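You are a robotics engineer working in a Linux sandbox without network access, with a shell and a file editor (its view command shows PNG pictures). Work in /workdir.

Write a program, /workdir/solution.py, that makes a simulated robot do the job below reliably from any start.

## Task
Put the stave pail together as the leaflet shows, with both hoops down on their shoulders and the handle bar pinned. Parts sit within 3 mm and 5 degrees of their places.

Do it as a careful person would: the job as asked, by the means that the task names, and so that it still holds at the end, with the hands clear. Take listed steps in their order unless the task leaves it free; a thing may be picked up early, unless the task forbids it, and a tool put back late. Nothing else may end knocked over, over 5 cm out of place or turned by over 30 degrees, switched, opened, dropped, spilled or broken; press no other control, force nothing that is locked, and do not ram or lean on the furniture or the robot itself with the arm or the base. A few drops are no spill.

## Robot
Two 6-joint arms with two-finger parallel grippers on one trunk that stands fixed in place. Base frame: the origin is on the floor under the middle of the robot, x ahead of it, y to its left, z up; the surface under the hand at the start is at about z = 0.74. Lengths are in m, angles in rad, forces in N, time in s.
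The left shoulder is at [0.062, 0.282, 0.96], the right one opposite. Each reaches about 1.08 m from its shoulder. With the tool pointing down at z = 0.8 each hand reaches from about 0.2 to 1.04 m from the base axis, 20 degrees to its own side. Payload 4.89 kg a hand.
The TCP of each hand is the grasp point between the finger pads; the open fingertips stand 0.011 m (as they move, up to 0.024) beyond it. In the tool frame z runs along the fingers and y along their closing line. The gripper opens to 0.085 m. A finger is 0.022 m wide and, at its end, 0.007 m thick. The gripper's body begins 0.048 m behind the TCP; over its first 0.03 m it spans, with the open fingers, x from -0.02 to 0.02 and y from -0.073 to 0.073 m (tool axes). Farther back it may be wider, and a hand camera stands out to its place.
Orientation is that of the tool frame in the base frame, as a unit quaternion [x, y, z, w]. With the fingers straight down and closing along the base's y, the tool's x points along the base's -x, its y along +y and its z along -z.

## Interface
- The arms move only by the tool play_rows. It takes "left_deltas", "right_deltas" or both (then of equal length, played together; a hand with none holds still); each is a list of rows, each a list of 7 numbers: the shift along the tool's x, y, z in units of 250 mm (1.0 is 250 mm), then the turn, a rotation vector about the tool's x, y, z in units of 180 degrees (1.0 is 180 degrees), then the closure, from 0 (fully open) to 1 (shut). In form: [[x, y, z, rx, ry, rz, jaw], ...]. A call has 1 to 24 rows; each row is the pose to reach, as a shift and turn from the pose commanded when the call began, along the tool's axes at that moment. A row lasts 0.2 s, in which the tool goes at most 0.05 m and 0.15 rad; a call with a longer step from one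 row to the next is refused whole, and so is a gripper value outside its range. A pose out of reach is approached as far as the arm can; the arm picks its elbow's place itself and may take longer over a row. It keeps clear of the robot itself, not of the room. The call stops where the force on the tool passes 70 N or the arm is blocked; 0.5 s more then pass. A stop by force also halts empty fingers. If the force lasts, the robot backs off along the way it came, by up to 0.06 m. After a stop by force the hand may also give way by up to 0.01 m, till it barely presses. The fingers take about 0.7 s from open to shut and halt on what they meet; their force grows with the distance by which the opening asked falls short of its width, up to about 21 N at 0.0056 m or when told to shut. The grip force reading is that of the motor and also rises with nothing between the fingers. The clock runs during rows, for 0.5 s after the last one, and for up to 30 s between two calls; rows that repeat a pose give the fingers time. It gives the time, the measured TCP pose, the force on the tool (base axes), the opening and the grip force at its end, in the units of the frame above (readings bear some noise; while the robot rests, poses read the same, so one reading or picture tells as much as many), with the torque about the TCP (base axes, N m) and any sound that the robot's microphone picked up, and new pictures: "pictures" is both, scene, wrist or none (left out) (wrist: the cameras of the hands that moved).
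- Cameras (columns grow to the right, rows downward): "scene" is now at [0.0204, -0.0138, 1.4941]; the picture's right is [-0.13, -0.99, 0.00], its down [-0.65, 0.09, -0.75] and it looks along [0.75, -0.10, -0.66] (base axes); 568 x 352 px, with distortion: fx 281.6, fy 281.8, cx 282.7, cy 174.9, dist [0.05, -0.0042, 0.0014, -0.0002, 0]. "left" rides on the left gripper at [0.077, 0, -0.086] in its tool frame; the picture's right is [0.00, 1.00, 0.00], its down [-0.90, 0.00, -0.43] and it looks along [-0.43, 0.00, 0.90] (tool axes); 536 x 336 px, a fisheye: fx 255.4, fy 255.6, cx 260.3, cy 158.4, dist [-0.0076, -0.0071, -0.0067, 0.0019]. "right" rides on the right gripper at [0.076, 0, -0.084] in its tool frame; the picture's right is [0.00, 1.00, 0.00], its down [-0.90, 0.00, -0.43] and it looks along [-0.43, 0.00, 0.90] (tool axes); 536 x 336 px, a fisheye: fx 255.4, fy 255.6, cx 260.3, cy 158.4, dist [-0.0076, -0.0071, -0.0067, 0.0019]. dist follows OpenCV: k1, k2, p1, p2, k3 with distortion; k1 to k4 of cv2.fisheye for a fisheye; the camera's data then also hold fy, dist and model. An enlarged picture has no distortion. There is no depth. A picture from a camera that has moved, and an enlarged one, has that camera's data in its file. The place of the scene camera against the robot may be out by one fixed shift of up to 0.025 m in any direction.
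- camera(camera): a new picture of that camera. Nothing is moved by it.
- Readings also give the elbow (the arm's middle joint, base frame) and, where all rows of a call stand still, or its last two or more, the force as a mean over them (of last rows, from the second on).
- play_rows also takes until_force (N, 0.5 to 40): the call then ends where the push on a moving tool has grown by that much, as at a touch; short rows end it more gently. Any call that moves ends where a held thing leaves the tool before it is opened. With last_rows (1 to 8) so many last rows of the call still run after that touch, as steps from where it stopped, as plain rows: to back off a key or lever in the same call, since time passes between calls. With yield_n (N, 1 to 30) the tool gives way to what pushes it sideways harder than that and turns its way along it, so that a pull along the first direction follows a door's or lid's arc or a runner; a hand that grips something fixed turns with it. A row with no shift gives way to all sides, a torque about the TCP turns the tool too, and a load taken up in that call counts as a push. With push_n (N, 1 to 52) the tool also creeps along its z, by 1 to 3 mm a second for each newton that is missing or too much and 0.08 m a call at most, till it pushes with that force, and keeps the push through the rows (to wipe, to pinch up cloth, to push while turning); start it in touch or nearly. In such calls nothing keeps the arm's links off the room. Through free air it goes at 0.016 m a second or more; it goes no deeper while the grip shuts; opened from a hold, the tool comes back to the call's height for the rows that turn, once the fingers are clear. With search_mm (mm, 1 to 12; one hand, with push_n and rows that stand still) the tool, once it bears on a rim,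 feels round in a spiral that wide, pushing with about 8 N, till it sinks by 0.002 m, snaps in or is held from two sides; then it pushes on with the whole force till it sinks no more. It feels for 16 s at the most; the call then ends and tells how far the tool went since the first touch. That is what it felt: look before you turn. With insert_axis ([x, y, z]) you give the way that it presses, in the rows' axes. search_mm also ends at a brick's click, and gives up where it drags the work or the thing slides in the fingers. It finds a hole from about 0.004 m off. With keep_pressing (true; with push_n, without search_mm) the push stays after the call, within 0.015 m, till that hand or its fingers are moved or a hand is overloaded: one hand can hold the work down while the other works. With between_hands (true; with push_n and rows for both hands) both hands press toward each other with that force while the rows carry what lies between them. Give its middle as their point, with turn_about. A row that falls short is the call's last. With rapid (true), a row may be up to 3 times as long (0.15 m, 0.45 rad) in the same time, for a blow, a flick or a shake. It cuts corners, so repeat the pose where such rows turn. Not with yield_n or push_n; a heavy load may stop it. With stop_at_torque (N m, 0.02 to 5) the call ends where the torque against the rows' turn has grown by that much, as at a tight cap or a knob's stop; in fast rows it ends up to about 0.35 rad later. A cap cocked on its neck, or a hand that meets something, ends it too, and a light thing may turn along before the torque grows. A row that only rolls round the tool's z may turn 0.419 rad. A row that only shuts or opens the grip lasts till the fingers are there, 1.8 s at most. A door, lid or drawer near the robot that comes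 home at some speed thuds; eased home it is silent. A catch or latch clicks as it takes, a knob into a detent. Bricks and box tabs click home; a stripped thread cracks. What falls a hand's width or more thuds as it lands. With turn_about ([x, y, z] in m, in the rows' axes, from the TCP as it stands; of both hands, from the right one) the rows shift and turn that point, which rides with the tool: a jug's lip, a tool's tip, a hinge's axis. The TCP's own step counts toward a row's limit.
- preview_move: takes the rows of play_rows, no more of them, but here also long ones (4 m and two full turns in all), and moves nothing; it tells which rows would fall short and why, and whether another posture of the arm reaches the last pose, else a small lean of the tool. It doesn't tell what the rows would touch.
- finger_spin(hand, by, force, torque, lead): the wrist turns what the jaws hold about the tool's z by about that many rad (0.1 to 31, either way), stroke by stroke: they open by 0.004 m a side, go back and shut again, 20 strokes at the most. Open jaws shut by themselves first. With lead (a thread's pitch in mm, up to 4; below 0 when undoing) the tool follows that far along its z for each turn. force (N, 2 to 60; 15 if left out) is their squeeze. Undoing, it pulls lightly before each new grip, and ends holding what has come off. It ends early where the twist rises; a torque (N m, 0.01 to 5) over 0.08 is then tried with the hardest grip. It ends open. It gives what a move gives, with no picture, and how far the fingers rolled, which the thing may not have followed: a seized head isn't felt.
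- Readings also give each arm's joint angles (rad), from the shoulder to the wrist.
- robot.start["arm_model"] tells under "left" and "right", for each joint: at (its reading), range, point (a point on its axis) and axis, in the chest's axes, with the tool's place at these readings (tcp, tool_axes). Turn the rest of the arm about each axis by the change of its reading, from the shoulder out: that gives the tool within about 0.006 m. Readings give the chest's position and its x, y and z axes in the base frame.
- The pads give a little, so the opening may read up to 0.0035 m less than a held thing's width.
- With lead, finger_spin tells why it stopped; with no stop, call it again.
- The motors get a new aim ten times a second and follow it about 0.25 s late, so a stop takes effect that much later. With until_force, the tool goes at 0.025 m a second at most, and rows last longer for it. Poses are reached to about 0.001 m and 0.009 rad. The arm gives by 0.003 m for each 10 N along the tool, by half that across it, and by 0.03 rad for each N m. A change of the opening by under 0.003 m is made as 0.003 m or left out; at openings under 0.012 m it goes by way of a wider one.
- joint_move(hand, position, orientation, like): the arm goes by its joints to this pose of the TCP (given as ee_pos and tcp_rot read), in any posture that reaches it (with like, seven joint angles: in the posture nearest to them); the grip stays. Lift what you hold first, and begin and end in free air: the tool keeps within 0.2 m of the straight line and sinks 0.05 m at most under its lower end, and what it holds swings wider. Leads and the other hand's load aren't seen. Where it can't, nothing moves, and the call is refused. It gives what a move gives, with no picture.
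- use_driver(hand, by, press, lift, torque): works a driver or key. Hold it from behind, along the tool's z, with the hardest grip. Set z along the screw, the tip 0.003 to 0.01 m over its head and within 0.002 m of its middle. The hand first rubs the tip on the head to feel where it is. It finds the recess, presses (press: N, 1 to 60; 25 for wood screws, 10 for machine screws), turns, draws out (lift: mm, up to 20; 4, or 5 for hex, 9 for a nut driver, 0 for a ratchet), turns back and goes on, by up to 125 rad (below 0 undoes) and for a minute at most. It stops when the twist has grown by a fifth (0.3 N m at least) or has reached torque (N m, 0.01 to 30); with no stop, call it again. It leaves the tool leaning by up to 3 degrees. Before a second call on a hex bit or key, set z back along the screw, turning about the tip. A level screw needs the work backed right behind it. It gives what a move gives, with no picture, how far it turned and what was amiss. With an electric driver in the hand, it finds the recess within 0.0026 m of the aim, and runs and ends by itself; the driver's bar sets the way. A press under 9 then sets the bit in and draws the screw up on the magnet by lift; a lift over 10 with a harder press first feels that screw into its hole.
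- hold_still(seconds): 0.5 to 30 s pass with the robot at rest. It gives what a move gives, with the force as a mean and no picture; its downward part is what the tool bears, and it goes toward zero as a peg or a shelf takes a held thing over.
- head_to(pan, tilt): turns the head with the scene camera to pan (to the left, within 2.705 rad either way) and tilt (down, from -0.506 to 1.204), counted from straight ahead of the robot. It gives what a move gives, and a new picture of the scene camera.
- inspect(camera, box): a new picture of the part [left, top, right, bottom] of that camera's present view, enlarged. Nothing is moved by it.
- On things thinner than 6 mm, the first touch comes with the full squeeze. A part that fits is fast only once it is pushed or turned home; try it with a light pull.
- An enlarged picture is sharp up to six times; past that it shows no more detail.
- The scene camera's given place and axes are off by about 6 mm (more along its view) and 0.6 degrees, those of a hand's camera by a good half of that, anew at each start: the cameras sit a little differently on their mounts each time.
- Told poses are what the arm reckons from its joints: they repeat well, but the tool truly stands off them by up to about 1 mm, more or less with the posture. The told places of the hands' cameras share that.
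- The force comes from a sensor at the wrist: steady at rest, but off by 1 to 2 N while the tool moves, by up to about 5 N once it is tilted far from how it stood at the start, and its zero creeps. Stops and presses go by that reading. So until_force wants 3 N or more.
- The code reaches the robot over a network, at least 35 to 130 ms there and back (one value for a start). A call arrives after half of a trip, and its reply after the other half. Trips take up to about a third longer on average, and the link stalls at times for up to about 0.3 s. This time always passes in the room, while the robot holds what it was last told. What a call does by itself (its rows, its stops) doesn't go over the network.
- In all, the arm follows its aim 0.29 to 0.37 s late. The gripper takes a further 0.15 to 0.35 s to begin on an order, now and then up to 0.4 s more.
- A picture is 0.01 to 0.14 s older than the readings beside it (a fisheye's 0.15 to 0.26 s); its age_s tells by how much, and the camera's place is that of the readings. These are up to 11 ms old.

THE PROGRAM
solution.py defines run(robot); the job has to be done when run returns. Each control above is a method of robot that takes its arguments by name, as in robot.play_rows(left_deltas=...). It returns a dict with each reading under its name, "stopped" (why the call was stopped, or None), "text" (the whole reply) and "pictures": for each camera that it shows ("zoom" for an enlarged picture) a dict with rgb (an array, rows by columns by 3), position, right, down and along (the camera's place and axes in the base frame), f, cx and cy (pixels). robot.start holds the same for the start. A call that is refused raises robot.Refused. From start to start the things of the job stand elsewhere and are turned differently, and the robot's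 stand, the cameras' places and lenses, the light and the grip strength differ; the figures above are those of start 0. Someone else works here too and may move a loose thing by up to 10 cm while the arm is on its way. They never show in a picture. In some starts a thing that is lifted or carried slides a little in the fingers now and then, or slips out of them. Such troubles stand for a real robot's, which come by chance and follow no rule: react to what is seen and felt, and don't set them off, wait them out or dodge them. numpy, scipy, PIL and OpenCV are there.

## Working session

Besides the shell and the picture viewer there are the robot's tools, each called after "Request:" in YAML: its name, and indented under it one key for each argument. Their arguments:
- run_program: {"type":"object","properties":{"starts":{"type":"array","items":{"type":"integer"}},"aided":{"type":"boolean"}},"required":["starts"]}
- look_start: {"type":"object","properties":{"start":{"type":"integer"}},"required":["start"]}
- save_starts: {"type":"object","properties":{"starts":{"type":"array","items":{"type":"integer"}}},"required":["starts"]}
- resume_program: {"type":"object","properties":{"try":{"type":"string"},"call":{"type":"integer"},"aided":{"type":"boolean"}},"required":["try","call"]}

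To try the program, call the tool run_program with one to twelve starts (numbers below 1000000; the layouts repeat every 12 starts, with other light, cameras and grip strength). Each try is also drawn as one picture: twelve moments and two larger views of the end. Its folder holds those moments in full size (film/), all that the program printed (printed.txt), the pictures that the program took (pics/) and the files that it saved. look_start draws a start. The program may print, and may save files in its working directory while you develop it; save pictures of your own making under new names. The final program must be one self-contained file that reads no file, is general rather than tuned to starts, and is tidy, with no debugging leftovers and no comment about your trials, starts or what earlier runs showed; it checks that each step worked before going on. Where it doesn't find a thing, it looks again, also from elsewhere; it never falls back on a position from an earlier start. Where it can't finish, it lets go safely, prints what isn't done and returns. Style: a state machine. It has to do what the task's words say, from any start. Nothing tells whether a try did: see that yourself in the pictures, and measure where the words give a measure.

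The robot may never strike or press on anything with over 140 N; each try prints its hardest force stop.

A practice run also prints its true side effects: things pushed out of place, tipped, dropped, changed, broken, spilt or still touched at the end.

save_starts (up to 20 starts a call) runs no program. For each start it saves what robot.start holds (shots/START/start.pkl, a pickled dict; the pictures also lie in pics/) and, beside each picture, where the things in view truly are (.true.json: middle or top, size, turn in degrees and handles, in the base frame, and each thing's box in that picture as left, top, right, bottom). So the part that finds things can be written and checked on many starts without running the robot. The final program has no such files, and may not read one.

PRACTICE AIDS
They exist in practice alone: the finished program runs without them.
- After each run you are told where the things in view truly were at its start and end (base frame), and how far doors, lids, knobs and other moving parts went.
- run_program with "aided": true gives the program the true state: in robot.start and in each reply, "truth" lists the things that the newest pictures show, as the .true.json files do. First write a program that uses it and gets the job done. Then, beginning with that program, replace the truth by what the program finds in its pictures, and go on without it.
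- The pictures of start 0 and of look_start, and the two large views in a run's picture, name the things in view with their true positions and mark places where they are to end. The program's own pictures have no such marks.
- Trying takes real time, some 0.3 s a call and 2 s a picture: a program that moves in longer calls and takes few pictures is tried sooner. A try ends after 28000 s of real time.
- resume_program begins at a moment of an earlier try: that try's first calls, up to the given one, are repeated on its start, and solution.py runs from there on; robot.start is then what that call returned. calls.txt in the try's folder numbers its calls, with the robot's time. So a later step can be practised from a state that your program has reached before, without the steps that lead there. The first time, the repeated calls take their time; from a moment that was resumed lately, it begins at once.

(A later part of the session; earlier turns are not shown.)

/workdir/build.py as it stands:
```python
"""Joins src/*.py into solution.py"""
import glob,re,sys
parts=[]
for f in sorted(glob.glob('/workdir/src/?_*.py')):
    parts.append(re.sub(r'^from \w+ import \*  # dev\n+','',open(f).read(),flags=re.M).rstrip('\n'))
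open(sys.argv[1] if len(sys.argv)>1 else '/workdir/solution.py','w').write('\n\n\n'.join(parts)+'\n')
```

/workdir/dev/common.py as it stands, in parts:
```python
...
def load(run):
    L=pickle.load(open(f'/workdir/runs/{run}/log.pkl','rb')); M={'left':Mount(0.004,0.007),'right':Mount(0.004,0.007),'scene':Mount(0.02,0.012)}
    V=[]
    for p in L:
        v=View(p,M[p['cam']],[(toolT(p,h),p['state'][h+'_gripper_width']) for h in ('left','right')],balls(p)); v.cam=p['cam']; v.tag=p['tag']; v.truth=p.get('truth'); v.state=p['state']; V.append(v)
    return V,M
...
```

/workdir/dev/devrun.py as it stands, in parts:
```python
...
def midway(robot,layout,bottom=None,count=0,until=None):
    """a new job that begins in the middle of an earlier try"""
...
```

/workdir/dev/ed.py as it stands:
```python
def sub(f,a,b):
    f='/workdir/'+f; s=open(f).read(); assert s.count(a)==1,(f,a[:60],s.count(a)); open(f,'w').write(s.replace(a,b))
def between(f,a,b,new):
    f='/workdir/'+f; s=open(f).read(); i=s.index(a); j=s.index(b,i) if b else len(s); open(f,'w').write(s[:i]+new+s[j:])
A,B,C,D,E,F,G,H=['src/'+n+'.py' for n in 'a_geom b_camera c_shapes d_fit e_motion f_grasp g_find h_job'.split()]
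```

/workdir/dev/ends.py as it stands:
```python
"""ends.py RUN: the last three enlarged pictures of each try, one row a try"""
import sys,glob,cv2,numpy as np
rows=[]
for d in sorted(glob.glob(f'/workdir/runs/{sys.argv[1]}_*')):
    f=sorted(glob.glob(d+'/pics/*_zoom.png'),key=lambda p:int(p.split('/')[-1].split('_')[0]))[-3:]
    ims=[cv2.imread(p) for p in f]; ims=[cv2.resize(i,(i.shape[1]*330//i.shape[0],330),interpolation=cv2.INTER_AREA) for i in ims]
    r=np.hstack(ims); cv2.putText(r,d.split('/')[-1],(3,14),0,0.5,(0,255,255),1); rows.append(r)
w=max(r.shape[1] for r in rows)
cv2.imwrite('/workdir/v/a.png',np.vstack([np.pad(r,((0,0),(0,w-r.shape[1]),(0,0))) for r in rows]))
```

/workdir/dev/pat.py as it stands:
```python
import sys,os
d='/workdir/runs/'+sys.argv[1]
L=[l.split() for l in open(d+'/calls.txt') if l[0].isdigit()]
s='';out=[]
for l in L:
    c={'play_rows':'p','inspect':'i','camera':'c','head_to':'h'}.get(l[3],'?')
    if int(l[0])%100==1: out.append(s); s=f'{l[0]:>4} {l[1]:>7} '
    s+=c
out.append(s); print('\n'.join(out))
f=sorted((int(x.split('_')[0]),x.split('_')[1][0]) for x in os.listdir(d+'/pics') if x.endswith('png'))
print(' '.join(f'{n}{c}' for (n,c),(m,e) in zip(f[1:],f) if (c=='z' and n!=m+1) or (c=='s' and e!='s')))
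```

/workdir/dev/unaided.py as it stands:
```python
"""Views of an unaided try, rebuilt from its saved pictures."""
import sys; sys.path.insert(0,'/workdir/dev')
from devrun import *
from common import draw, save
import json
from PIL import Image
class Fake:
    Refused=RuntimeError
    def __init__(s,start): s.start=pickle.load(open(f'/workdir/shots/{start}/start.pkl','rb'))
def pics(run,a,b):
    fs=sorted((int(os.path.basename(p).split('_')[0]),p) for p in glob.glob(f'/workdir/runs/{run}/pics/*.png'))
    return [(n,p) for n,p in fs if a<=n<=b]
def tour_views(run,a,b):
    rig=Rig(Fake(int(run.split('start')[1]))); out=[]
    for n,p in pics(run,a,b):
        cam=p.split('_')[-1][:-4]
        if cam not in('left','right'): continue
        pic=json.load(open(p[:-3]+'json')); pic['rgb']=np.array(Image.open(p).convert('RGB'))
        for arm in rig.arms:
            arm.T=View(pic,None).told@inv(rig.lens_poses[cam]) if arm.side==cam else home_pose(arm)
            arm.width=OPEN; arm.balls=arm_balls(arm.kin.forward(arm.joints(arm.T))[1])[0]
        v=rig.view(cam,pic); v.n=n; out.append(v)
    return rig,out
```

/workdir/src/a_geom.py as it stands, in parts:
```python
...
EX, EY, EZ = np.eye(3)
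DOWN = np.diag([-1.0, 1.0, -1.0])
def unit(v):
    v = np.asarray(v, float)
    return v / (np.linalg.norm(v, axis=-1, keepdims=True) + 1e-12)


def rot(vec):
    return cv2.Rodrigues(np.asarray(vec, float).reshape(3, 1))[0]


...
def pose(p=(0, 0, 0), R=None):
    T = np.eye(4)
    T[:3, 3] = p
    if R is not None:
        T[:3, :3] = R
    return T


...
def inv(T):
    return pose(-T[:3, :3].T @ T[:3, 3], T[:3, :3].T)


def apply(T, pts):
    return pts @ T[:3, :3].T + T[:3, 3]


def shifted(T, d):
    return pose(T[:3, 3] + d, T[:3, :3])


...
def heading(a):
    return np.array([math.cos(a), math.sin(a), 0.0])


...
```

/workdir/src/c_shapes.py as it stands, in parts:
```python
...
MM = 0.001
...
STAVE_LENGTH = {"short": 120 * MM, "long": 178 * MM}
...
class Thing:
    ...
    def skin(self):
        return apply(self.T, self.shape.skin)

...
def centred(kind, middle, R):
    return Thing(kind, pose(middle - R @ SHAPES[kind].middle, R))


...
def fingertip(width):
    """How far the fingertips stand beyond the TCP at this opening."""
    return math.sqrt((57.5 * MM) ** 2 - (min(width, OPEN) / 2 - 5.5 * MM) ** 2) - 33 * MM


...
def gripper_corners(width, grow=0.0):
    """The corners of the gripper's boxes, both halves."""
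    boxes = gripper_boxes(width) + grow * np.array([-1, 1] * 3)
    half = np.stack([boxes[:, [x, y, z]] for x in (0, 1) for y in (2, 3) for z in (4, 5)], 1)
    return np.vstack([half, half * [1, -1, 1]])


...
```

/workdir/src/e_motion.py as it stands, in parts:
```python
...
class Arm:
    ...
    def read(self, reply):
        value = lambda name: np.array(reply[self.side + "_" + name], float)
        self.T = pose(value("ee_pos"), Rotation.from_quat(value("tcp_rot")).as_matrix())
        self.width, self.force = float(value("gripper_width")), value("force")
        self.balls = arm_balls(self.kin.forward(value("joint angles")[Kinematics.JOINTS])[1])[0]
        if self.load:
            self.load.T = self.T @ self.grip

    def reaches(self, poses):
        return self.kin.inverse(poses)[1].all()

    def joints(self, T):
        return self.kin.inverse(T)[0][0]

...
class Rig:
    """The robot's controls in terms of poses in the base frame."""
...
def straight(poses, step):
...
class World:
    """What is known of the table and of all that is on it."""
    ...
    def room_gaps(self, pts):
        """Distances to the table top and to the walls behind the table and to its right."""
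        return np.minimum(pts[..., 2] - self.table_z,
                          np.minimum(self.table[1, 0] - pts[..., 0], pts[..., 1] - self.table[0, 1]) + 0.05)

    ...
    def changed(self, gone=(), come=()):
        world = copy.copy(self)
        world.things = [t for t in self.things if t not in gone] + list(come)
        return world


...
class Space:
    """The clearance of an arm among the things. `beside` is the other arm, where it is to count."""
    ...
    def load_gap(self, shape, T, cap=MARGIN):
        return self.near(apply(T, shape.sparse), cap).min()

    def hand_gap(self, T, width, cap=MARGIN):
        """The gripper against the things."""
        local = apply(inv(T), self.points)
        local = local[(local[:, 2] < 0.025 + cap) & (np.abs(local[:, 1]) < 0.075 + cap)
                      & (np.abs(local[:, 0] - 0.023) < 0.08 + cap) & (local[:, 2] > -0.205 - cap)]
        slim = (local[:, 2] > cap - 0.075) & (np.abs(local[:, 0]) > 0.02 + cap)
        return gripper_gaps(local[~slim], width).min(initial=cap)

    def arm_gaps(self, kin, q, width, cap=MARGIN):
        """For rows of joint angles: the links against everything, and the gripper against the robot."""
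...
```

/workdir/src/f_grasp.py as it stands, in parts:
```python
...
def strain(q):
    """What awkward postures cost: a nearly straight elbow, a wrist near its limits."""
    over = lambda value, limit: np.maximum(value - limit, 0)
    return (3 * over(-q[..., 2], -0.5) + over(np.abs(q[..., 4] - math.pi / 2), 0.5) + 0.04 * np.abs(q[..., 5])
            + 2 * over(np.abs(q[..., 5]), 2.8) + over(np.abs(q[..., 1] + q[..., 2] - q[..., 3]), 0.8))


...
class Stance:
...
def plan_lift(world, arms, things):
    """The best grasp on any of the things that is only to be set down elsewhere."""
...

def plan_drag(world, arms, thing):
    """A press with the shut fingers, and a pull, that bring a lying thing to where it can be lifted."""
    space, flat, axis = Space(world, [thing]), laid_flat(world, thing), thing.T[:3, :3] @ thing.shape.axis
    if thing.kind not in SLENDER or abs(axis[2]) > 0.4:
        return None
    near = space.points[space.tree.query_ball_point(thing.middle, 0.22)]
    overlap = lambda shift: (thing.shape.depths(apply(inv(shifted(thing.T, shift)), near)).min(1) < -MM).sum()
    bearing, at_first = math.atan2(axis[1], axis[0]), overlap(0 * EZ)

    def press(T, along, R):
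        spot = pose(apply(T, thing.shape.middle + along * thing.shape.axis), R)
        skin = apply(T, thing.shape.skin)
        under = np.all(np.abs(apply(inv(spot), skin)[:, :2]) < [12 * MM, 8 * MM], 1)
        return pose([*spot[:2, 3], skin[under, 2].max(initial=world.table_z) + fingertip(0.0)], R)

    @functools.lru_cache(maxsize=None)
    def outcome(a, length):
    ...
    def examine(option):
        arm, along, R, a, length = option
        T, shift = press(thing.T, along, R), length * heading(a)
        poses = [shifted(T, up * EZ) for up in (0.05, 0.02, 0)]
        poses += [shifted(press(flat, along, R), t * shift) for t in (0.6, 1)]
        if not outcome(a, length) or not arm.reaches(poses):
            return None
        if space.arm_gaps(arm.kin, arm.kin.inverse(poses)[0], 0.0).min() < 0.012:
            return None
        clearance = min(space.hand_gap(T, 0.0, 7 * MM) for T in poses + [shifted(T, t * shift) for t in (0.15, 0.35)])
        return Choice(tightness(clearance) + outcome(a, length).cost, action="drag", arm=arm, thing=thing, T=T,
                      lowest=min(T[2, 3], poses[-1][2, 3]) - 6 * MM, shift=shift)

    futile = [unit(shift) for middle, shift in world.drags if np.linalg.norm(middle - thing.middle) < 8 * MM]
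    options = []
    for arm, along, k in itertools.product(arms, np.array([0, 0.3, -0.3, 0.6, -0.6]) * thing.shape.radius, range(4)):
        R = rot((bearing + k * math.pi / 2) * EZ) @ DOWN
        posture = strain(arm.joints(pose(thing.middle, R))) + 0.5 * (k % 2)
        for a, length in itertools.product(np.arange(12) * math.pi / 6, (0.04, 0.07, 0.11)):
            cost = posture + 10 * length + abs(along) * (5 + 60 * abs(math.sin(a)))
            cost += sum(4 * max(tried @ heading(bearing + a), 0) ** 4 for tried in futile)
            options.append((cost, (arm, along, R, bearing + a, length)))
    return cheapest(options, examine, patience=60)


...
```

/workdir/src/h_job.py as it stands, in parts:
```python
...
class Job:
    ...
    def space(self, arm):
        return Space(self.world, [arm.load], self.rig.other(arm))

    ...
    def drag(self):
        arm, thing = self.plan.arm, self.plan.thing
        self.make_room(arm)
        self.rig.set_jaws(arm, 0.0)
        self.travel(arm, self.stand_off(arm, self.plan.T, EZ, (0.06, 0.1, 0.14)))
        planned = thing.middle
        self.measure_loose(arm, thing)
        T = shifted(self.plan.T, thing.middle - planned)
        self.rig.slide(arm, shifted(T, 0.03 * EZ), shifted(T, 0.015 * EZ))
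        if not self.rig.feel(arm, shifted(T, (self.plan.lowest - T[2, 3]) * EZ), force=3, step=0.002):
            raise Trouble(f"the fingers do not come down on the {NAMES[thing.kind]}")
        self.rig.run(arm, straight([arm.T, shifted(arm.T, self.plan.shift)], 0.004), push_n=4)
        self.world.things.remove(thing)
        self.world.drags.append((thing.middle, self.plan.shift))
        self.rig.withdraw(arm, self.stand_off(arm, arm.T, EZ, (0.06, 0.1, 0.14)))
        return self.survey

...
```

```bash
cd /workdir && python dev/pat.py 068_start127 | tail -30 | cut -c1-200; sed -n 690,760p runs/068_start127/calls.txt | awk '{printf "%s:%s:%s ", $1,$2,substr($4,1,4)}'
```

```text
   1     1.1 hcppcpcpcpcpcpcpcpcpcpcppcpcpcppcpcpcpcpcpcpcpcppcpcppppcpcpcpcpcpcpcpcpcpcppcpcpcppcpcpcpcpcpcpcpcp
 101   174.1 cpcppcpcpcpphciiippiiippppiiipppppppiippppcpcpcpcpcpcpcpcpcpcppcpcppcpcpcpcpcpcpcpcppcpphciiippiiipp
 201   378.7 ppppppppcpcpcpcpcpcpcpcpcpcppcpcppcpcpcpcpcpcpcpcppcpphciiippiiippppiippiiippppppiiipiiippppiiippiii
 301   554.0 ppppiiippiiippppppiiipiiippppiiippiiippppiiipiiipiiippppiiipppiiippppiiipiiippppiiippiiippppiipiiipp
 401   696.6 ppiiippiippppiippppppcpcpcpcpcpcpcpcpcpcppcpcppcpcpcpcpcpcpcpcppcpphciiippiiippppiiipiiippppiiippiii
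 501   868.5 ppppiiippiiippppiiippiiippppiiipiiippppiiippiiippppiiippiiippppiiipiiippppiiippiiippppiiippiiippppii
 601   998.3 ipppiiippppiiippiiippppppiiippiiippppiiippiiippppiiippppppcpcpcpcpcpcpcpcpcpcppcpcppcpcpcpcpcpcpcpcp
 701  1168.3 pcpphciiippppcpcpcpcpcpcpcpcpcpcppcpcppcpcpcpcpcpcpcpcppcpphciiippppcpcpcpcpcpcpcpcpcpcppcpcppcpcpcp
 801  1376.5 cpcpcpcpcppcpphciiippppcpcpcpcpcpcpcpcpcpcppcpcppcpcpcpcpcpcpcpcppcpphciiippppcpcpcpcpcpcpcpcpcpcppc
 901  1581.8 pcppcpcpcpcpcpcpcpcppcpphciiippppcpcpcpcpcpcpcpcpcpcppcpcppcpcpcpcpcpcpcpcppcpphciiippppcpcpcpcpcpcp
1001  1781.6 cpcpcpcppcpcppcpcpcpcpcpcpcpcppcpphciiippppcpcpcpcpcpcpcpcpcpcppcpcppcpcpcpcpcpcpcpcppcpphciiipp
0s 134s 141z 149z 160z 217s 224z 287s 294z 301z 305z 315z 319z 326z 332z 339z 344z 353z 358z 365z 370z 377z 381z 386z 393z 399z 407z 411z 418z 423z 430z 434z 441z 446z 452z 508s 515z 522z 526z 533z 53
690:1149.1:play 691:1149.1:came 692:1151.4:play 693:1151.5:came 694:1153.3:play 695:1153.4:came 696:1156.7:play 697:1156.8:came 698:1159.9:play 699:1159.9:came 700:1165.8:play 701:1168.3:play 702:1168.3:came 703:1169.5:play 704:1173.4:play 705:1204.5:head 706:1204.6:came 707:1205.6:insp 708:1205.6:insp 709:1205.7:insp 710:1212.4:play 711:1213.5:play 712:1214.7:play 713:1217.3:play 714:1217.3:came 715:1220.0:play 716:1220.1:came 717:1222.1:play 718:1222.2:came 719:1225.3:play 720:1225.4:came 721:1227.7:play 722:1227.7:came 723:1229.5:play 724:1229.6:came 725:1231.8:play 726:1231.9:came 727:1235.3:play 728:1235.4:came 729:1237.5:play 730:1237.5:came 731:1240.6:play 732:1240.7:came 733:1246.5:play 734:1249.0:play 735:1249.1:came 736:1252.7:play 737:1252.7:came 738:1257.5:play 739:1259.4:play 740:1259.4:came 741:1262.1:play 742:1262.1:came 743:1264.2:play 744:1264.2:came 745:1266.5:play 746:1266.5:came 747:1268.8:play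 748:1268.8:came 749:1270.7:play 750:1270.7:came 751:1274.0:play 752:1274.0:came 753:1277.3:play 754:1277.4:came 755:1283.2:play 756:1285.7:play 757:1285.7:came 758:1286.9:play 759:1290.8:play 760:1319.4:head 
```

```bash
cd /workdir && cat > dev/cover.py <<'E'
from unaided import *
lay=int(sys.argv[1]); kind=sys.argv[2]; xs=eval(sys.argv[3]); ys=eval(sys.argv[4])
rig=Rig(Fake(lay)); f=pickle.load(open(f'/workdir/dev/found{lay}.pkl','rb'))
w=World(); w.table=f[0]
things=next(x for x in f if isinstance(x,list) and x and isinstance(x[0],Thing))
for t in things: t.misses=[]
w.things=[t for t in things if t.kind in('rack','leaflet','block')]
rng=np.random.default_rng(0)
t0=time.time()
for x in xs:
    row=[]
    for y in ys:
        s=''
        for k,yaw in enumerate(np.arange(6)*math.pi/3+0.2):
            R=rot(yaw*EZ)@rot((math.pi/2 if k%2 else -math.pi/2)*EX) if kind in STAVE_LENGTH else rot(yaw*EZ)@rot((math.pi/2 if kind=='pin' else 0)*EX)
            t=centred(kind,np.array([x,y,0.76]),R); t.T=shifted(t.T,(w.table_z-t.skin[:,2].min())*EZ)
            W=w.changed(come=[t])
            if Space(W,[t]).load_gap(t.shape,t.T)<0.003 or w.room_gaps(t.skin+0.1*EZ).min()<0.04: s+=' '; continue
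            s+='L' if plan_lift(W,rig.arms,[t]) else 'd' if plan_drag(W,rig.arms,t) else '-'
        row.append(s)
    print(f'{x:.2f}','|'.join(row),round(time.time()-t0),flush=True)
E
cd dev && timeout 560 python cover.py 7 short "[0.55,0.9,0.95,1.0,1.03,1.06,1.09,1.12]" "[-0.56,-0.45,-0.35,0.35,0.5,0.62]"
```

```text
Traceback (most recent call last):
  File "/workdir/dev/cover.py", line 5, in <module>
    things=next(x for x in f if isinstance(x,list) and x and isinstance(x[0],Thing))
StopIteration
```

```bash
cd /workdir && python - <<'E'
import sys; sys.path.insert(0,'dev')
from devrun import *
f=pickle.load(open(f'dev/found7.pkl','rb')); print([type(x) for x in f]); print(str(f[1])[:600]); print(str(f[2])[:200])
E
sed -n 1,40p dev/dry.py | cut -c1-220
```

```text
[<class 'numpy.ndarray'>, <class 'list'>, <class 'dict'>, <class 'numpy.ndarray'>]
[('leaflet', array([[ 0.9958,  0.0919, -0.    ,  0.9766],
       [-0.0919,  0.9958,  0.    ,  0.0473],
       [ 0.    , -0.    ,  1.    ,  0.74  ],
       [ 0.    ,  0.    ,  0.    ,  1.    ]])), ('rack', array([[-0.0021, -1.    , -0.    ,  0.8225],
       [ 1.    , -0.0021,  0.    , -0.2163],
       [-0.    , -0.    ,  1.    ,  0.74  ],
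       [ 0.    ,  0.    ,  0.    ,  1.    ]])), ('rack', array([[ 0.0417, -0.9991, -0.    ,  0.799 ],
       [ 0.9991,  0.0417,  0.    ,  0.2456],
       [-0.    , -0.    ,  1.    ,  0.74  ],
       [ 0.    ,  0.    ,  0.    ,  1.    ]])), ('short', array([[-0
{'left': array([[ 0.9999, -0.0073, -0.0089, -0.0027],
       [ 0.0073,  1.    ,  0.0042,  0.0021],
       [ 0.0088, -0.0043,  1.    ,  0.0031],
       [ 0.    ,  0.    ,  0.    ,  1.    ]]), 'right': 
"""dry.py layouts: planning only, on the found worlds, with a teleporting robot"""
import sys,traceback; sys.path.insert(0,'/workdir/dev')
from common import *
import h_job; from h_job import *
mm_=lambda v:(v[:2]*1000).round().astype(int).tolist()
def no_adjust(unknowns,*a,**k):
    for u in unknowns:
        for t in u.things: t.score=1
h_job.adjust=no_adjust
class DryRig(Rig):
    time=0
    def play(s,arm,poses,**k):
        assert arm.reaches(poses[-1]) or print('      unreachable',poses[-1][:3,3]) is None
        s.time+=0.2*len(poses)+0.7
        arm.T=poses[-1]; arm.balls=arm_balls(arm.kin.forward(arm.joints(arm.T))[1])[0]
        if arm.opening>0: arm.width=arm.opening
        if arm.load: arm.load.T=arm.T@arm.grip
    def zoom(s,*a,**k): return []
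    def feel(s,arm,*g,force=4,step=0.005):
        s.play(arm,straight([arm.T,*g],step)); return force==3
class Dry(Job):
    def grasp(s,arm,thing,grasp): s.rig.slide(arm,thing.T@grasp.T); arm.opening=0; arm.width=grasp.width; arm.load,arm.grip=thing,inv(grasp.T)
    def survey(s):
        t=s.plan.thing
        if s.plan.action=='drag': t.T=shifted(laid_flat(s.world,t),s.plan.shift); s.world.things.append(t)
        elif t.kind in HOOPS:
            for x in s.loose('long','short'):
                if abs(x.T[2,2])<0.4 and np.linalg.norm(x.middle-t.middle)<0.2: x.T=shifted(laid_flat(s.world,x),unit(s.plan.shift)*0.002)
        return s.clear_site
    def inspect(s): s.setbacks=0; return s.choose
    def report(s): pass
    def measure_pail(s,views): pass
    def measure_load(s,*a,**k): pass
    def measure_loose(s,*a): pass
    def measure_bar(s): pass
    def is_down(s): return True
    def seat_bar(s):
        h=s.rig.other(s.arm); s.rig.slide(s.arm,s.goal(2)); s.let_go(); s.release(h); return s.inspect
def make(i):
    class R: start=pickle.load(open(f'/workdir/shots/{i}/start.pkl','rb'))
```

```bash
cd /workdir && python - <<'E'
import re
s=open('dev/cover.py').read()
s=s.replace("""things=next(x for x in f if isinstance(x,list) and x and isinstance(x[0],Thing))
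for t in things: t.misses=[]
w.things=[t for t in things if t.kind in('rack','leaflet','block')]""","""w.things=[Thing(k,T) for k,T,*_ in f[1] if k in('rack','leaflet','block')]""")
open('dev/cover.py','w').write(s)
E
cd dev && timeout 560 python cover.py 7 short "[0.55,0.9,0.95,1.0,1.03,1.06,1.09,1.12]" "[-0.56,-0.45,-0.35,0.35,0.5,0.62]"
```

```text
0.55 LLLLLL|LLLLLL|LLLLLL|LLLLLL|LLLLLL|LLLLLL 2
0.90 LL-LL-|LLLLLL| LL LL|LL LL |LLLLLL|LLLLLL 12
0.95 LL-LL-|LLLLLL|LLLLLL|LLLLLL|LLLLLL|LLLLLL 21
1.00 LL-LL-|LLLLLL|-LL-LL|LLLLLL|-LL-LL|-LL-LL 40
1.03 -L--L-|-L--L-|-LL-LL|-LL-LL|-LL-LL|-LL-LL 75
1.06 -L--L-|-L--L-|-LL-LL|-L--L-|-LL-LL|-LL-LL 111
1.09 -L--L-|-L--L-|-LL-LL|-L--L-|-LL-LL|-LL-LL 144
1.12 -L--L-|-L--L-|-L--L-|-L--L-|-LL-LL|-LL-LL 179
```

```bash
cd /workdir && cp -r src src_bak10 && python - <<'E'
import sys; sys.path.insert(0,'dev')
from ed import *
sub(F,"""        under = np.all(np.abs(apply(inv(spot), skin)[:, :2]) < [12 * MM, 8 * MM], 1)
        return pose([*spot[:2, 3], skin[under, 2].max(initial=world.table_z) + fingertip(0.0)], R)
""","""        under = np.all(np.abs(apply(inv(spot), skin)[:, :2]) < [12 * MM, 8 * MM], 1)
        toe = [*np.clip(-10 * R[2, :2], -1, 1) * (11 * MM, 7 * MM), fingertip(0.0)]
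        return pose([*spot[:2, 3], skin[under, 2].max(initial=world.table_z)] - R @ toe, R)
""")
sub(F,"""        clearance = min(space.hand_gap(T, 0.0, 7 * MM) for T in poses + [shifted(T, t * shift) for t in (0.15, 0.35)])
""","""        poses = [shifted(T, t * shift) for t in (0.15, 0.35)] + poses
        clearance = min(min(space.hand_gap(T, 0.0, 7 * MM), world.room_gaps(apply(T, gripper_corners(0.0))).min())
                        for T in poses)
""")
sub(F,"""    for arm, along, k in itertools.product(arms, np.array([0, 0.3, -0.3, 0.6, -0.6]) * thing.shape.radius, range(4)):
        R = rot((bearing + k * math.pi / 2) * EZ) @ DOWN
        posture = strain(arm.joints(pose(thing.middle, R))) + 0.5 * (k % 2)
        for a, length in itertools.product(np.arange(12) * math.pi / 6, (0.04, 0.07, 0.11)):
""","""    spots = np.array([0, 0.3, -0.3, 0.6, -0.6]) * thing.shape.radius
    for arm, along, k, lean in itertools.product(arms, spots, range(4), (0, 0.4, 0.75)):
        R = rot(lean * unit(np.cross(thing.middle - arm.base, EZ))) @ rot((bearing + k * math.pi / 2) * EZ) @ DOWN
        T = press(thing.T, along, R)
        posture = strain(arm.joints(T)) + 0.5 * (k % 2) + 3 * lean + 4 * abs(R[2, 1])
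        for a, length in itertools.product(np.arange(12) * math.pi / 6, (0.04, 0.07, 0.11, 0.15) * int(arm.reaches(T))):
""")
E
cd dev && timeout 560 python cover.py 7 short "[0.9,1.0,1.03,1.06,1.09,1.12]" "[-0.56,-0.45,-0.35,0.5]"
```

```text
0.90 LL-LL-|LLLLLL| LL LL|LLLLLL 10
1.00 LL-LL-|LLLLLL|dLLdLL|dLLdLL 20
1.03 -L--L-|dLddLd|dLLdLL|dLLdLL 38
1.06 -L--L-|dLddLd|dLLdLL|dLLdLL 55
1.09 -L--L-|dLddLd|dLLdLL|dLLdLL 70
1.12 -L--L-|dLddLd|dLddLd|dLLdLL 86
```

```bash
cd /workdir && python - <<'E'
import sys; sys.path.insert(0,'dev')
from ed import *
sub(F,"""    for arm, along, k, lean in itertools.product(arms, spots, range(4), (0, 0.4, 0.75)):
        R = rot(lean * unit(np.cross(thing.middle - arm.base, EZ))) @ rot((bearing + k * math.pi / 2) * EZ) @ DOWN
        T = press(thing.T, along, R)
        posture = strain(arm.joints(T)) + 0.5 * (k % 2) + 3 * lean + 4 * abs(R[2, 1])
        for a, length in itertools.product(np.arange(12) * math.pi / 6, (0.04, 0.07, 0.11, 0.15) * int(arm.reaches(T))):
""","""    for arm, along, k, lean in itertools.product(arms, spots, range(4), LEANS):
        R = rot(lean) @ rot((bearing + k * math.pi / 2) * EZ) @ DOWN
        T = press(thing.T, along, R)
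        posture = strain(arm.joints(T)) + 0.5 * (k % 2) + 3 * np.linalg.norm(lean) + 4 * abs(R[2, 1])
        fits = arm.reaches(T) and space.arm_gaps(arm.kin, arm.joints(T), 0.0)[0] >= 0.012
        for a, length in itertools.product(np.arange(12) * math.pi / 6, (0.04, 0.07, 0.11, 0.15)) if fits else []:
""")
sub(F,"""def plan_drag(world, arms, thing):
""","""# Turns of the hand from upright that take it farther out, or keep the arm off the wall.
LEANS = [0 * EZ] + [-lean * heading(a) for lean in (0.4, 0.75) for a in (math.pi / 2, math.pi / 4)]


def plan_drag(world, arms, thing):
""")
E
cd dev && timeout 560 python cover.py 7 short "[0.9,1.0,1.03,1.06,1.09,1.12]" "[-0.56,-0.45,-0.35,0.5]"
```

```text
0.90 LLdLLd|LLLLLL| LL LL|LLLLLL 4
1.00 LLdLLd|LLLLLL|dLLdLL|dLLdLL 11
1.03 dLddLd|dLddLd|dLLdLL|dLLdLL 24
1.06 dLddLd|dLddLd|dLLdLL|dLLdLL 37
1.09 -Ld-Ld|dLddLd|dLLdLL|dLLdLL 50
1.12 -L--L-|dLddLd|dLddLd|dLLdLL 62
```

```bash
cd /workdir && python - <<'E'
import sys; sys.path.insert(0,'dev')
from ed import *
sub(H,"""        self.rig.run(arm, straight([arm.T, shifted(arm.T, self.plan.shift)], 0.004), push_n=4)
""","""        pull = straight([arm.T, shifted(arm.T, self.plan.shift)], 0.004)
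        self.rig.run(arm, pull, push_n=4, insert_axis=(-EZ @ arm.T[:3, :3]).tolist())
""")
E
cat > solution.py <<'E'
import sys
sys.path.insert(0,'/workdir/dev')
from devrun import *
def run(robot): midway(robot,7,(0.785,0.015,-10.4),11,until=lambda j,s: s==j.choose and len(j.pail.parts)>=12)
E
```

```text
(no output)
```

Request:
resume_program:
  try: "068_start127"
  call: 709
  aided: true

```text
start 127: the program ran to its end; ended at 1509 s after 168 calls; force stops 0; side effects: none; picture: runs/069_start127/film.png
truly, at the start (base frame, m): pail bottom middle [0.813, 0.014, 0.754], turned -41.0 degrees; short stave middle [0.812, -0.254, 0.809], turned 94.0 degrees; short stave middle [0.978, -0.249, 0.8], turned 76.0 degrees; short stave middle [1.045, -0.251, 0.8], turned -103.0 degrees; long stave middle [0.873, -0.411, 0.746], turned 113.0 degrees; short stave middle [0.649, -0.113, 0.8], turned 58.0 degrees; short stave middle [0.822, -0.371, 0.8], turned 43.0 degrees; short stave middle [0.99, 0.3, 0.8], turned 10.0 degrees; short stave middle [0.91, 0.195, 0.8], turned 50.0 degrees; short stave middle [0.794, 0.19, 0.809], turned -32.0 degrees; long stave middle [0.872, 0.268, 0.756], turned 178.0 degrees; short stave middle [0.803, 0.304, 0.809], turned 154.0 degrees; short stave middle [0.764, 0.44, 0.8], turned 2.0 degrees; wide hoop middle [0.599, 0.307, 0.752], turned 138.0 degrees; narrow hoop middle [0.65, -0.307, 0.747], turned 96.0 degrees; handle bar middle [0.569, 0.04, 0.747], turned 75.0 degrees
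truly, at the end (base frame, m): pail bottom middle [0.785, 0.015, 0.754], turned -40.0 degrees; short stave middle [0.841, -0.031, 0.814], turned 50.0 degrees; short stave middle [0.718, -0.01, 0.814], turned -70.0 degrees; short stave middle [0.714, 0.028, 0.814], turned -100.0 degrees; long stave middle [0.798, 0.086, 0.843], turned 170.0 degrees; short stave middle [0.811, -0.052, 0.814], turned 20.0 degrees; short stave middle [0.73, 0.061, 0.814], turned -129.0 degrees; short stave middle [0.74, -0.04, 0.814], turned -40.0 degrees; short stave middle [0.761, 0.083, 0.814], turned -160.0 degrees; short stave middle [0.857, 0.003, 0.814], turned 82.0 degrees; long stave middle [0.774, -0.056, 0.843], turned -10.0 degrees; short stave middle [0.832, 0.071, 0.814], turned 141.0 degrees; short stave middle [0.853, 0.041, 0.814], turned 109.0 degrees; wide hoop middle [0.599, 0.307, 0.752], turned 138.0 degrees; narrow hoop middle [0.65, -0.307, 0.747], turned 96.0 degrees; handle bar middle [0.569, 0.04, 0.747], turned 75.0 degrees
```

```bash
cd /workdir && python build.py && cut -c1-230 runs/069_start127/log.txt | head -50
```

```text
True
[4] t=1207 cpu=1 survey 
   found {'bottom': [0.74], 'wide': [0.76], 'narrow': [0.75], 'short': [0.23, 0.67, 0.61, 0.54, 0.54, 0.53, 0.56, 0.68, 0.47, 0.43], 'long': [0.67, 0.64], 'bar': [0.0], 'pin': [0.76], 'rack': [0.65, 0.73], 'block': [0.0], 'leaflet
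   OFF [('short', [1.031, -0.348, 0.748], 90, 4)]
[59] t=1317 cpu=40 clear_site 
[59] t=1317 cpu=40 choose 
[59] t=1317 cpu=42 drag right short [ 1.03  -0.347  0.752] shift=[-39.8   4.1   0. ] cost=3.1
   closed 61 0.0 [ 0.7 -0.3  0.3]
   adj 65 3 views short [ -0.9  -0.    0.5 -19.9   6.3  -5.8] s=0.59 v=288
   stop 67 stopped in row 13 (right hand): touch; the commanded pose now lies on the row's line, as f r [ 0.9 -0.4  1.5] [ 1.0324 -0.3422  0.7787]
[69] t=1338 cpu=42 survey 
   found {'bottom': [0.73], 'wide': [0.75], 'narrow': [0.73], 'short': [0.23, 0.68, 0.6, 0.52, 0.48, 0.55, 0.54, 0.66, 0.42, 0.47], 'long': [0.68, 0.63], 'bar': [0.0], 'pin': [0.76], 'rack': [0.65, 0.72], 'block': [0.0], 'leaflet'
   OFF [('short', [0.991, -0.344, 0.748], 90, 4)]
[124] t=1446 cpu=75 clear_site 
[124] t=1446 cpu=75 choose 
[124] t=1446 cpu=76 pick right short [ 0.99  -0.343  0.752] final=False cost=6.7 along=[ 0.26 -0.97 -0.  ] closing=[-0.97 -0.26 -0.  ] z=55 open=58 park=False
   adj 129 3 views short [ -0.    0.4  -0.3 -17.3   8.7  -6.8] s=0.57 v=266
[129] t=1454 cpu=76 clear_site 
[129] t=1454 cpu=76 choose 
[129] t=1454 cpu=77 pick right short [ 0.991 -0.342  0.748] final=False cost=5.7 along=[-0.   -0.97 -0.26] closing=[1. 0. 0.] z=61 open=60 park=False
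   adj 135 3 views short [ 0.4 -1.5 -0.   0.  -0.  -0.1] s=0.86 v=279
   adj 142 3 views short [-0.2  0.1  0.2 17.2 -5.9  2.4] s=0.80 v=229
[142] t=1470 cpu=78 hand_over 
   adj 148 3 views short [ 0.1 -0.   0.1  1.2  0.   0.2] s=0.75 v=223
   closed 151 10.4 [-0.2 -2.9 -0.2]
   adj 157 3 views short [  0.2   0.1   0.3   3.3  -0.5 -10.5] s=0.71 v=189
[157] t=1496 cpu=79 carry 
   adj 161 3 views bottom [-0.1 -0.2  0.  -0.   0.  -3.4] s=0.46 v=216
   adj 161 3 views short [-0.1  0.   0.3 -2.9 -1.4 -2.5] s=0.75 v=233 | bottom [ 0.3  0.  -0.   0.   0.   1.9] s=0.57 v=216
[162] t=1502 cpu=80 set_stave slot 3
   down True [ 0.4  0.1 -0.4  2.  -0.5 -0.2]
[165] t=1508 cpu=80 inspect 
   adj 168 3 views bottom [ 0.1 -0.8 -0.   0.   0.  -0.9] s=0.58 v=204
   adj 168 3 views long [-0.1 -0.3 -0.   1.3 -0.4 -1.9] s=0.71 v=174 | long [-0.1  0.1  0.  -0.9  0.3 -0.7] s=0.64 v=204 | short [ 0.   0.   0.  -2.2 -0.5 -3.7] s=0.52 v=64
   stray {0: 0.4, 6: 0.4, 7: 0.3, 8: 0.9, 9: 0.6, 10: 1.4, 11: 0.8, 1: 0.4, 2: 0.6, 4: 0.5, 5: 0.4, 3: 0.5} min score (0.43, 36, '9') {}
END 1508.5
```

```bash
cd /workdir/dev && (for k in pin bar; do echo $k; timeout 280 python cover.py 7 $k "[0.55,0.95,1.0,1.05,1.1]" "[-0.55,-0.4,0.4,0.6]"; done > /tmp/c1 &  for k in wide long; do echo $k; timeout 280 python cover.py 7 $k "[0.6,0.95,1.0,1.05,1.1]" "[-0.53,-0.4,0.4,0.58]"; done > /tmp/c2; wait); cat /tmp/c1 /tmp/c2
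```

```text
pin
0.55 ddLLLd|LLLLLL|LLLLLL|LLLLLL 4
0.95 dddLLd|LddLLL|dddLLL|LddLLL 18
1.00 --dLLd|ddddLL|dddLLL|ddddLL 41
1.05 ---dLd|d--dLL|d--dLL|d--dLL 72
1.10 ----L-|---dLd|---dLd|d--dLL 98
bar
0.55 L LL L|LLLLLL|LLLLLL|LLLLLL 1
0.95 d Ld L|LLLLLL|LLLLLL|LLLLLL 3
1.00 d Ld L|LLLLdL|LLLLLL|LLLLLL 5
1.05 d Ld L|LdLLdL|LdLLdL|LddLdL 10
1.10 d dd L|LddLdL|LddLdL|LddLdd 17
wide
0.60 LLLLLL|LLLLLL|LLLLLL|LLLLLL 1
0.95 LLLLLL|LLLLLL|LLLLLL|LLLLLL 1
1.00 LLLLLL|LLLLLL|LLLLLL|LLLLLL 2
1.05 LLLLLL|LLLLLL|LLLLLL|LLLLLL 2
1.10 ------|------|------|------ 3
long
0.60 LLLLLL|LLLLLL|LLLLLL|LLLLLL 1
0.95 LLdLLd|LLLLLL|LLLLLL|LLLLLL 7
1.00 LLdLLd|dLLdLL|LLLLLL|dLLdLL 16
1.05 dLddLd|dLLdLL|dLLdLL|dLLdLL 32
1.10 dLddLd|dLddLd|dLLdLL|dLLdLL 53
```

```bash
cd /workdir && sed -n '/^# Turns of the hand/,/^def slides_freely/p' src/f_grasp.py; python build.py; awk 'length>120' solution.py; cp solution.py dev/built_070.py; cp -r src src_bak11; python dev/ends.py 068
```

```text
# Turns of the hand from upright that take it farther out, or keep the arm off the wall.
LEANS = [0 * EZ] + [-lean * heading(a) for lean in (0.4, 0.75) for a in (math.pi / 2, math.pi / 4)]


def plan_drag(world, arms, thing):
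    """A press with the shut fingers, and a pull, that bring a lying thing to where it can be lifted."""
    space, flat, axis = Space(world, [thing]), laid_flat(world, thing), thing.T[:3, :3] @ thing.shape.axis
    if thing.kind not in SLENDER or abs(axis[2]) > 0.4:
        return None
    near = space.points[space.tree.query_ball_point(thing.middle, 0.22)]
    overlap = lambda shift: (thing.shape.depths(apply(inv(shifted(thing.T, shift)), near)).min(1) < -MM).sum()
    bearing, at_first = math.atan2(axis[1], axis[0]), overlap(0 * EZ)

    def press(T, along, R):
        spot = pose(apply(T, thing.shape.middle + along * thing.shape.axis), R)
        skin = apply(T, thing.shape.skin)
        under = np.all(np.abs(apply(inv(spot), skin)[:, :2]) < [12 * MM, 8 * MM], 1)
        toe = [*np.clip(-10 * R[2, :2], -1, 1) * (11 * MM, 7 * MM), fingertip(0.0)]
        return pose([*spot[:2, 3], skin[under, 2].max(initial=world.table_z)] - R @ toe, R)

    @functools.lru_cache(maxsize=None)
    def outcome(a, length):
        end = shifted(flat, length * heading(a))
        free = all(overlap(d * heading(a)) <= at_first + 4 for d in np.arange(0.006, length, 0.006))
        free = free and space.load_gap(thing.shape, end) > 6 * MM
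        return free and plan_lift(world.changed([thing]), arms, [thing.at(end)])

    def examine(option):
        arm, along, R, a, length = option
        T, shift = press(thing.T, along, R), length * heading(a)
        poses = [shifted(T, up * EZ) for up in (0.05, 0.02, 0)]
        poses += [shifted(press(flat, along, R), t * shift) for t in (0.6, 1)]
        if not outcome(a, length) or not arm.reaches(poses):
            return None
        if space.arm_gaps(arm.kin, arm.kin.inverse(poses)[0], 0.0).min() < 0.012:
            return None
        poses = [shifted(T, t * shift) for t in (0.15, 0.35)] + poses
        clearance = min(min(space.hand_gap(T, 0.0, 7 * MM), world.room_gaps(apply(T, gripper_corners(0.0))).min())
                        for T in poses)
        return Choice(tightness(clearance) + outcome(a, length).cost, action="drag", arm=arm, thing=thing, T=T,
                      lowest=min(T[2, 3], poses[-1][2, 3]) - 6 * MM, shift=shift)

    futile = [unit(shift) for middle, shift in world.drags if np.linalg.norm(middle - thing.middle) < 8 * MM]
    options = []
    spots = np.array([0, 0.3, -0.3, 0.6, -0.6]) * thing.shape.radius
    for arm, along, k, lean in itertools.product(arms, spots, range(4), LEANS):
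        R = rot(lean) @ rot((bearing + k * math.pi / 2) * EZ) @ DOWN
        T = press(thing.T, along, R)
        posture = strain(arm.joints(T)) + 0.5 * (k % 2) + 3 * np.linalg.norm(lean) + 4 * abs(R[2, 1])
        fits = arm.reaches(T) and space.arm_gaps(arm.kin, arm.joints(T), 0.0)[0] >= 0.012
        for a, length in itertools.product(np.arange(12) * math.pi / 6, (0.04, 0.07, 0.11, 0.15)) if fits else []:
            cost = posture + 10 * length + abs(along) * (5 + 60 * abs(math.sin(a)))
            cost += sum(4 * max(tried @ heading(bearing + a), 0) ** 4 for tried in futile)
            options.append((cost, (arm, along, R, bearing + a, length)))
    return cheapest(options, examine, patience=60)


def slides_freely(space, thing, shift):
```

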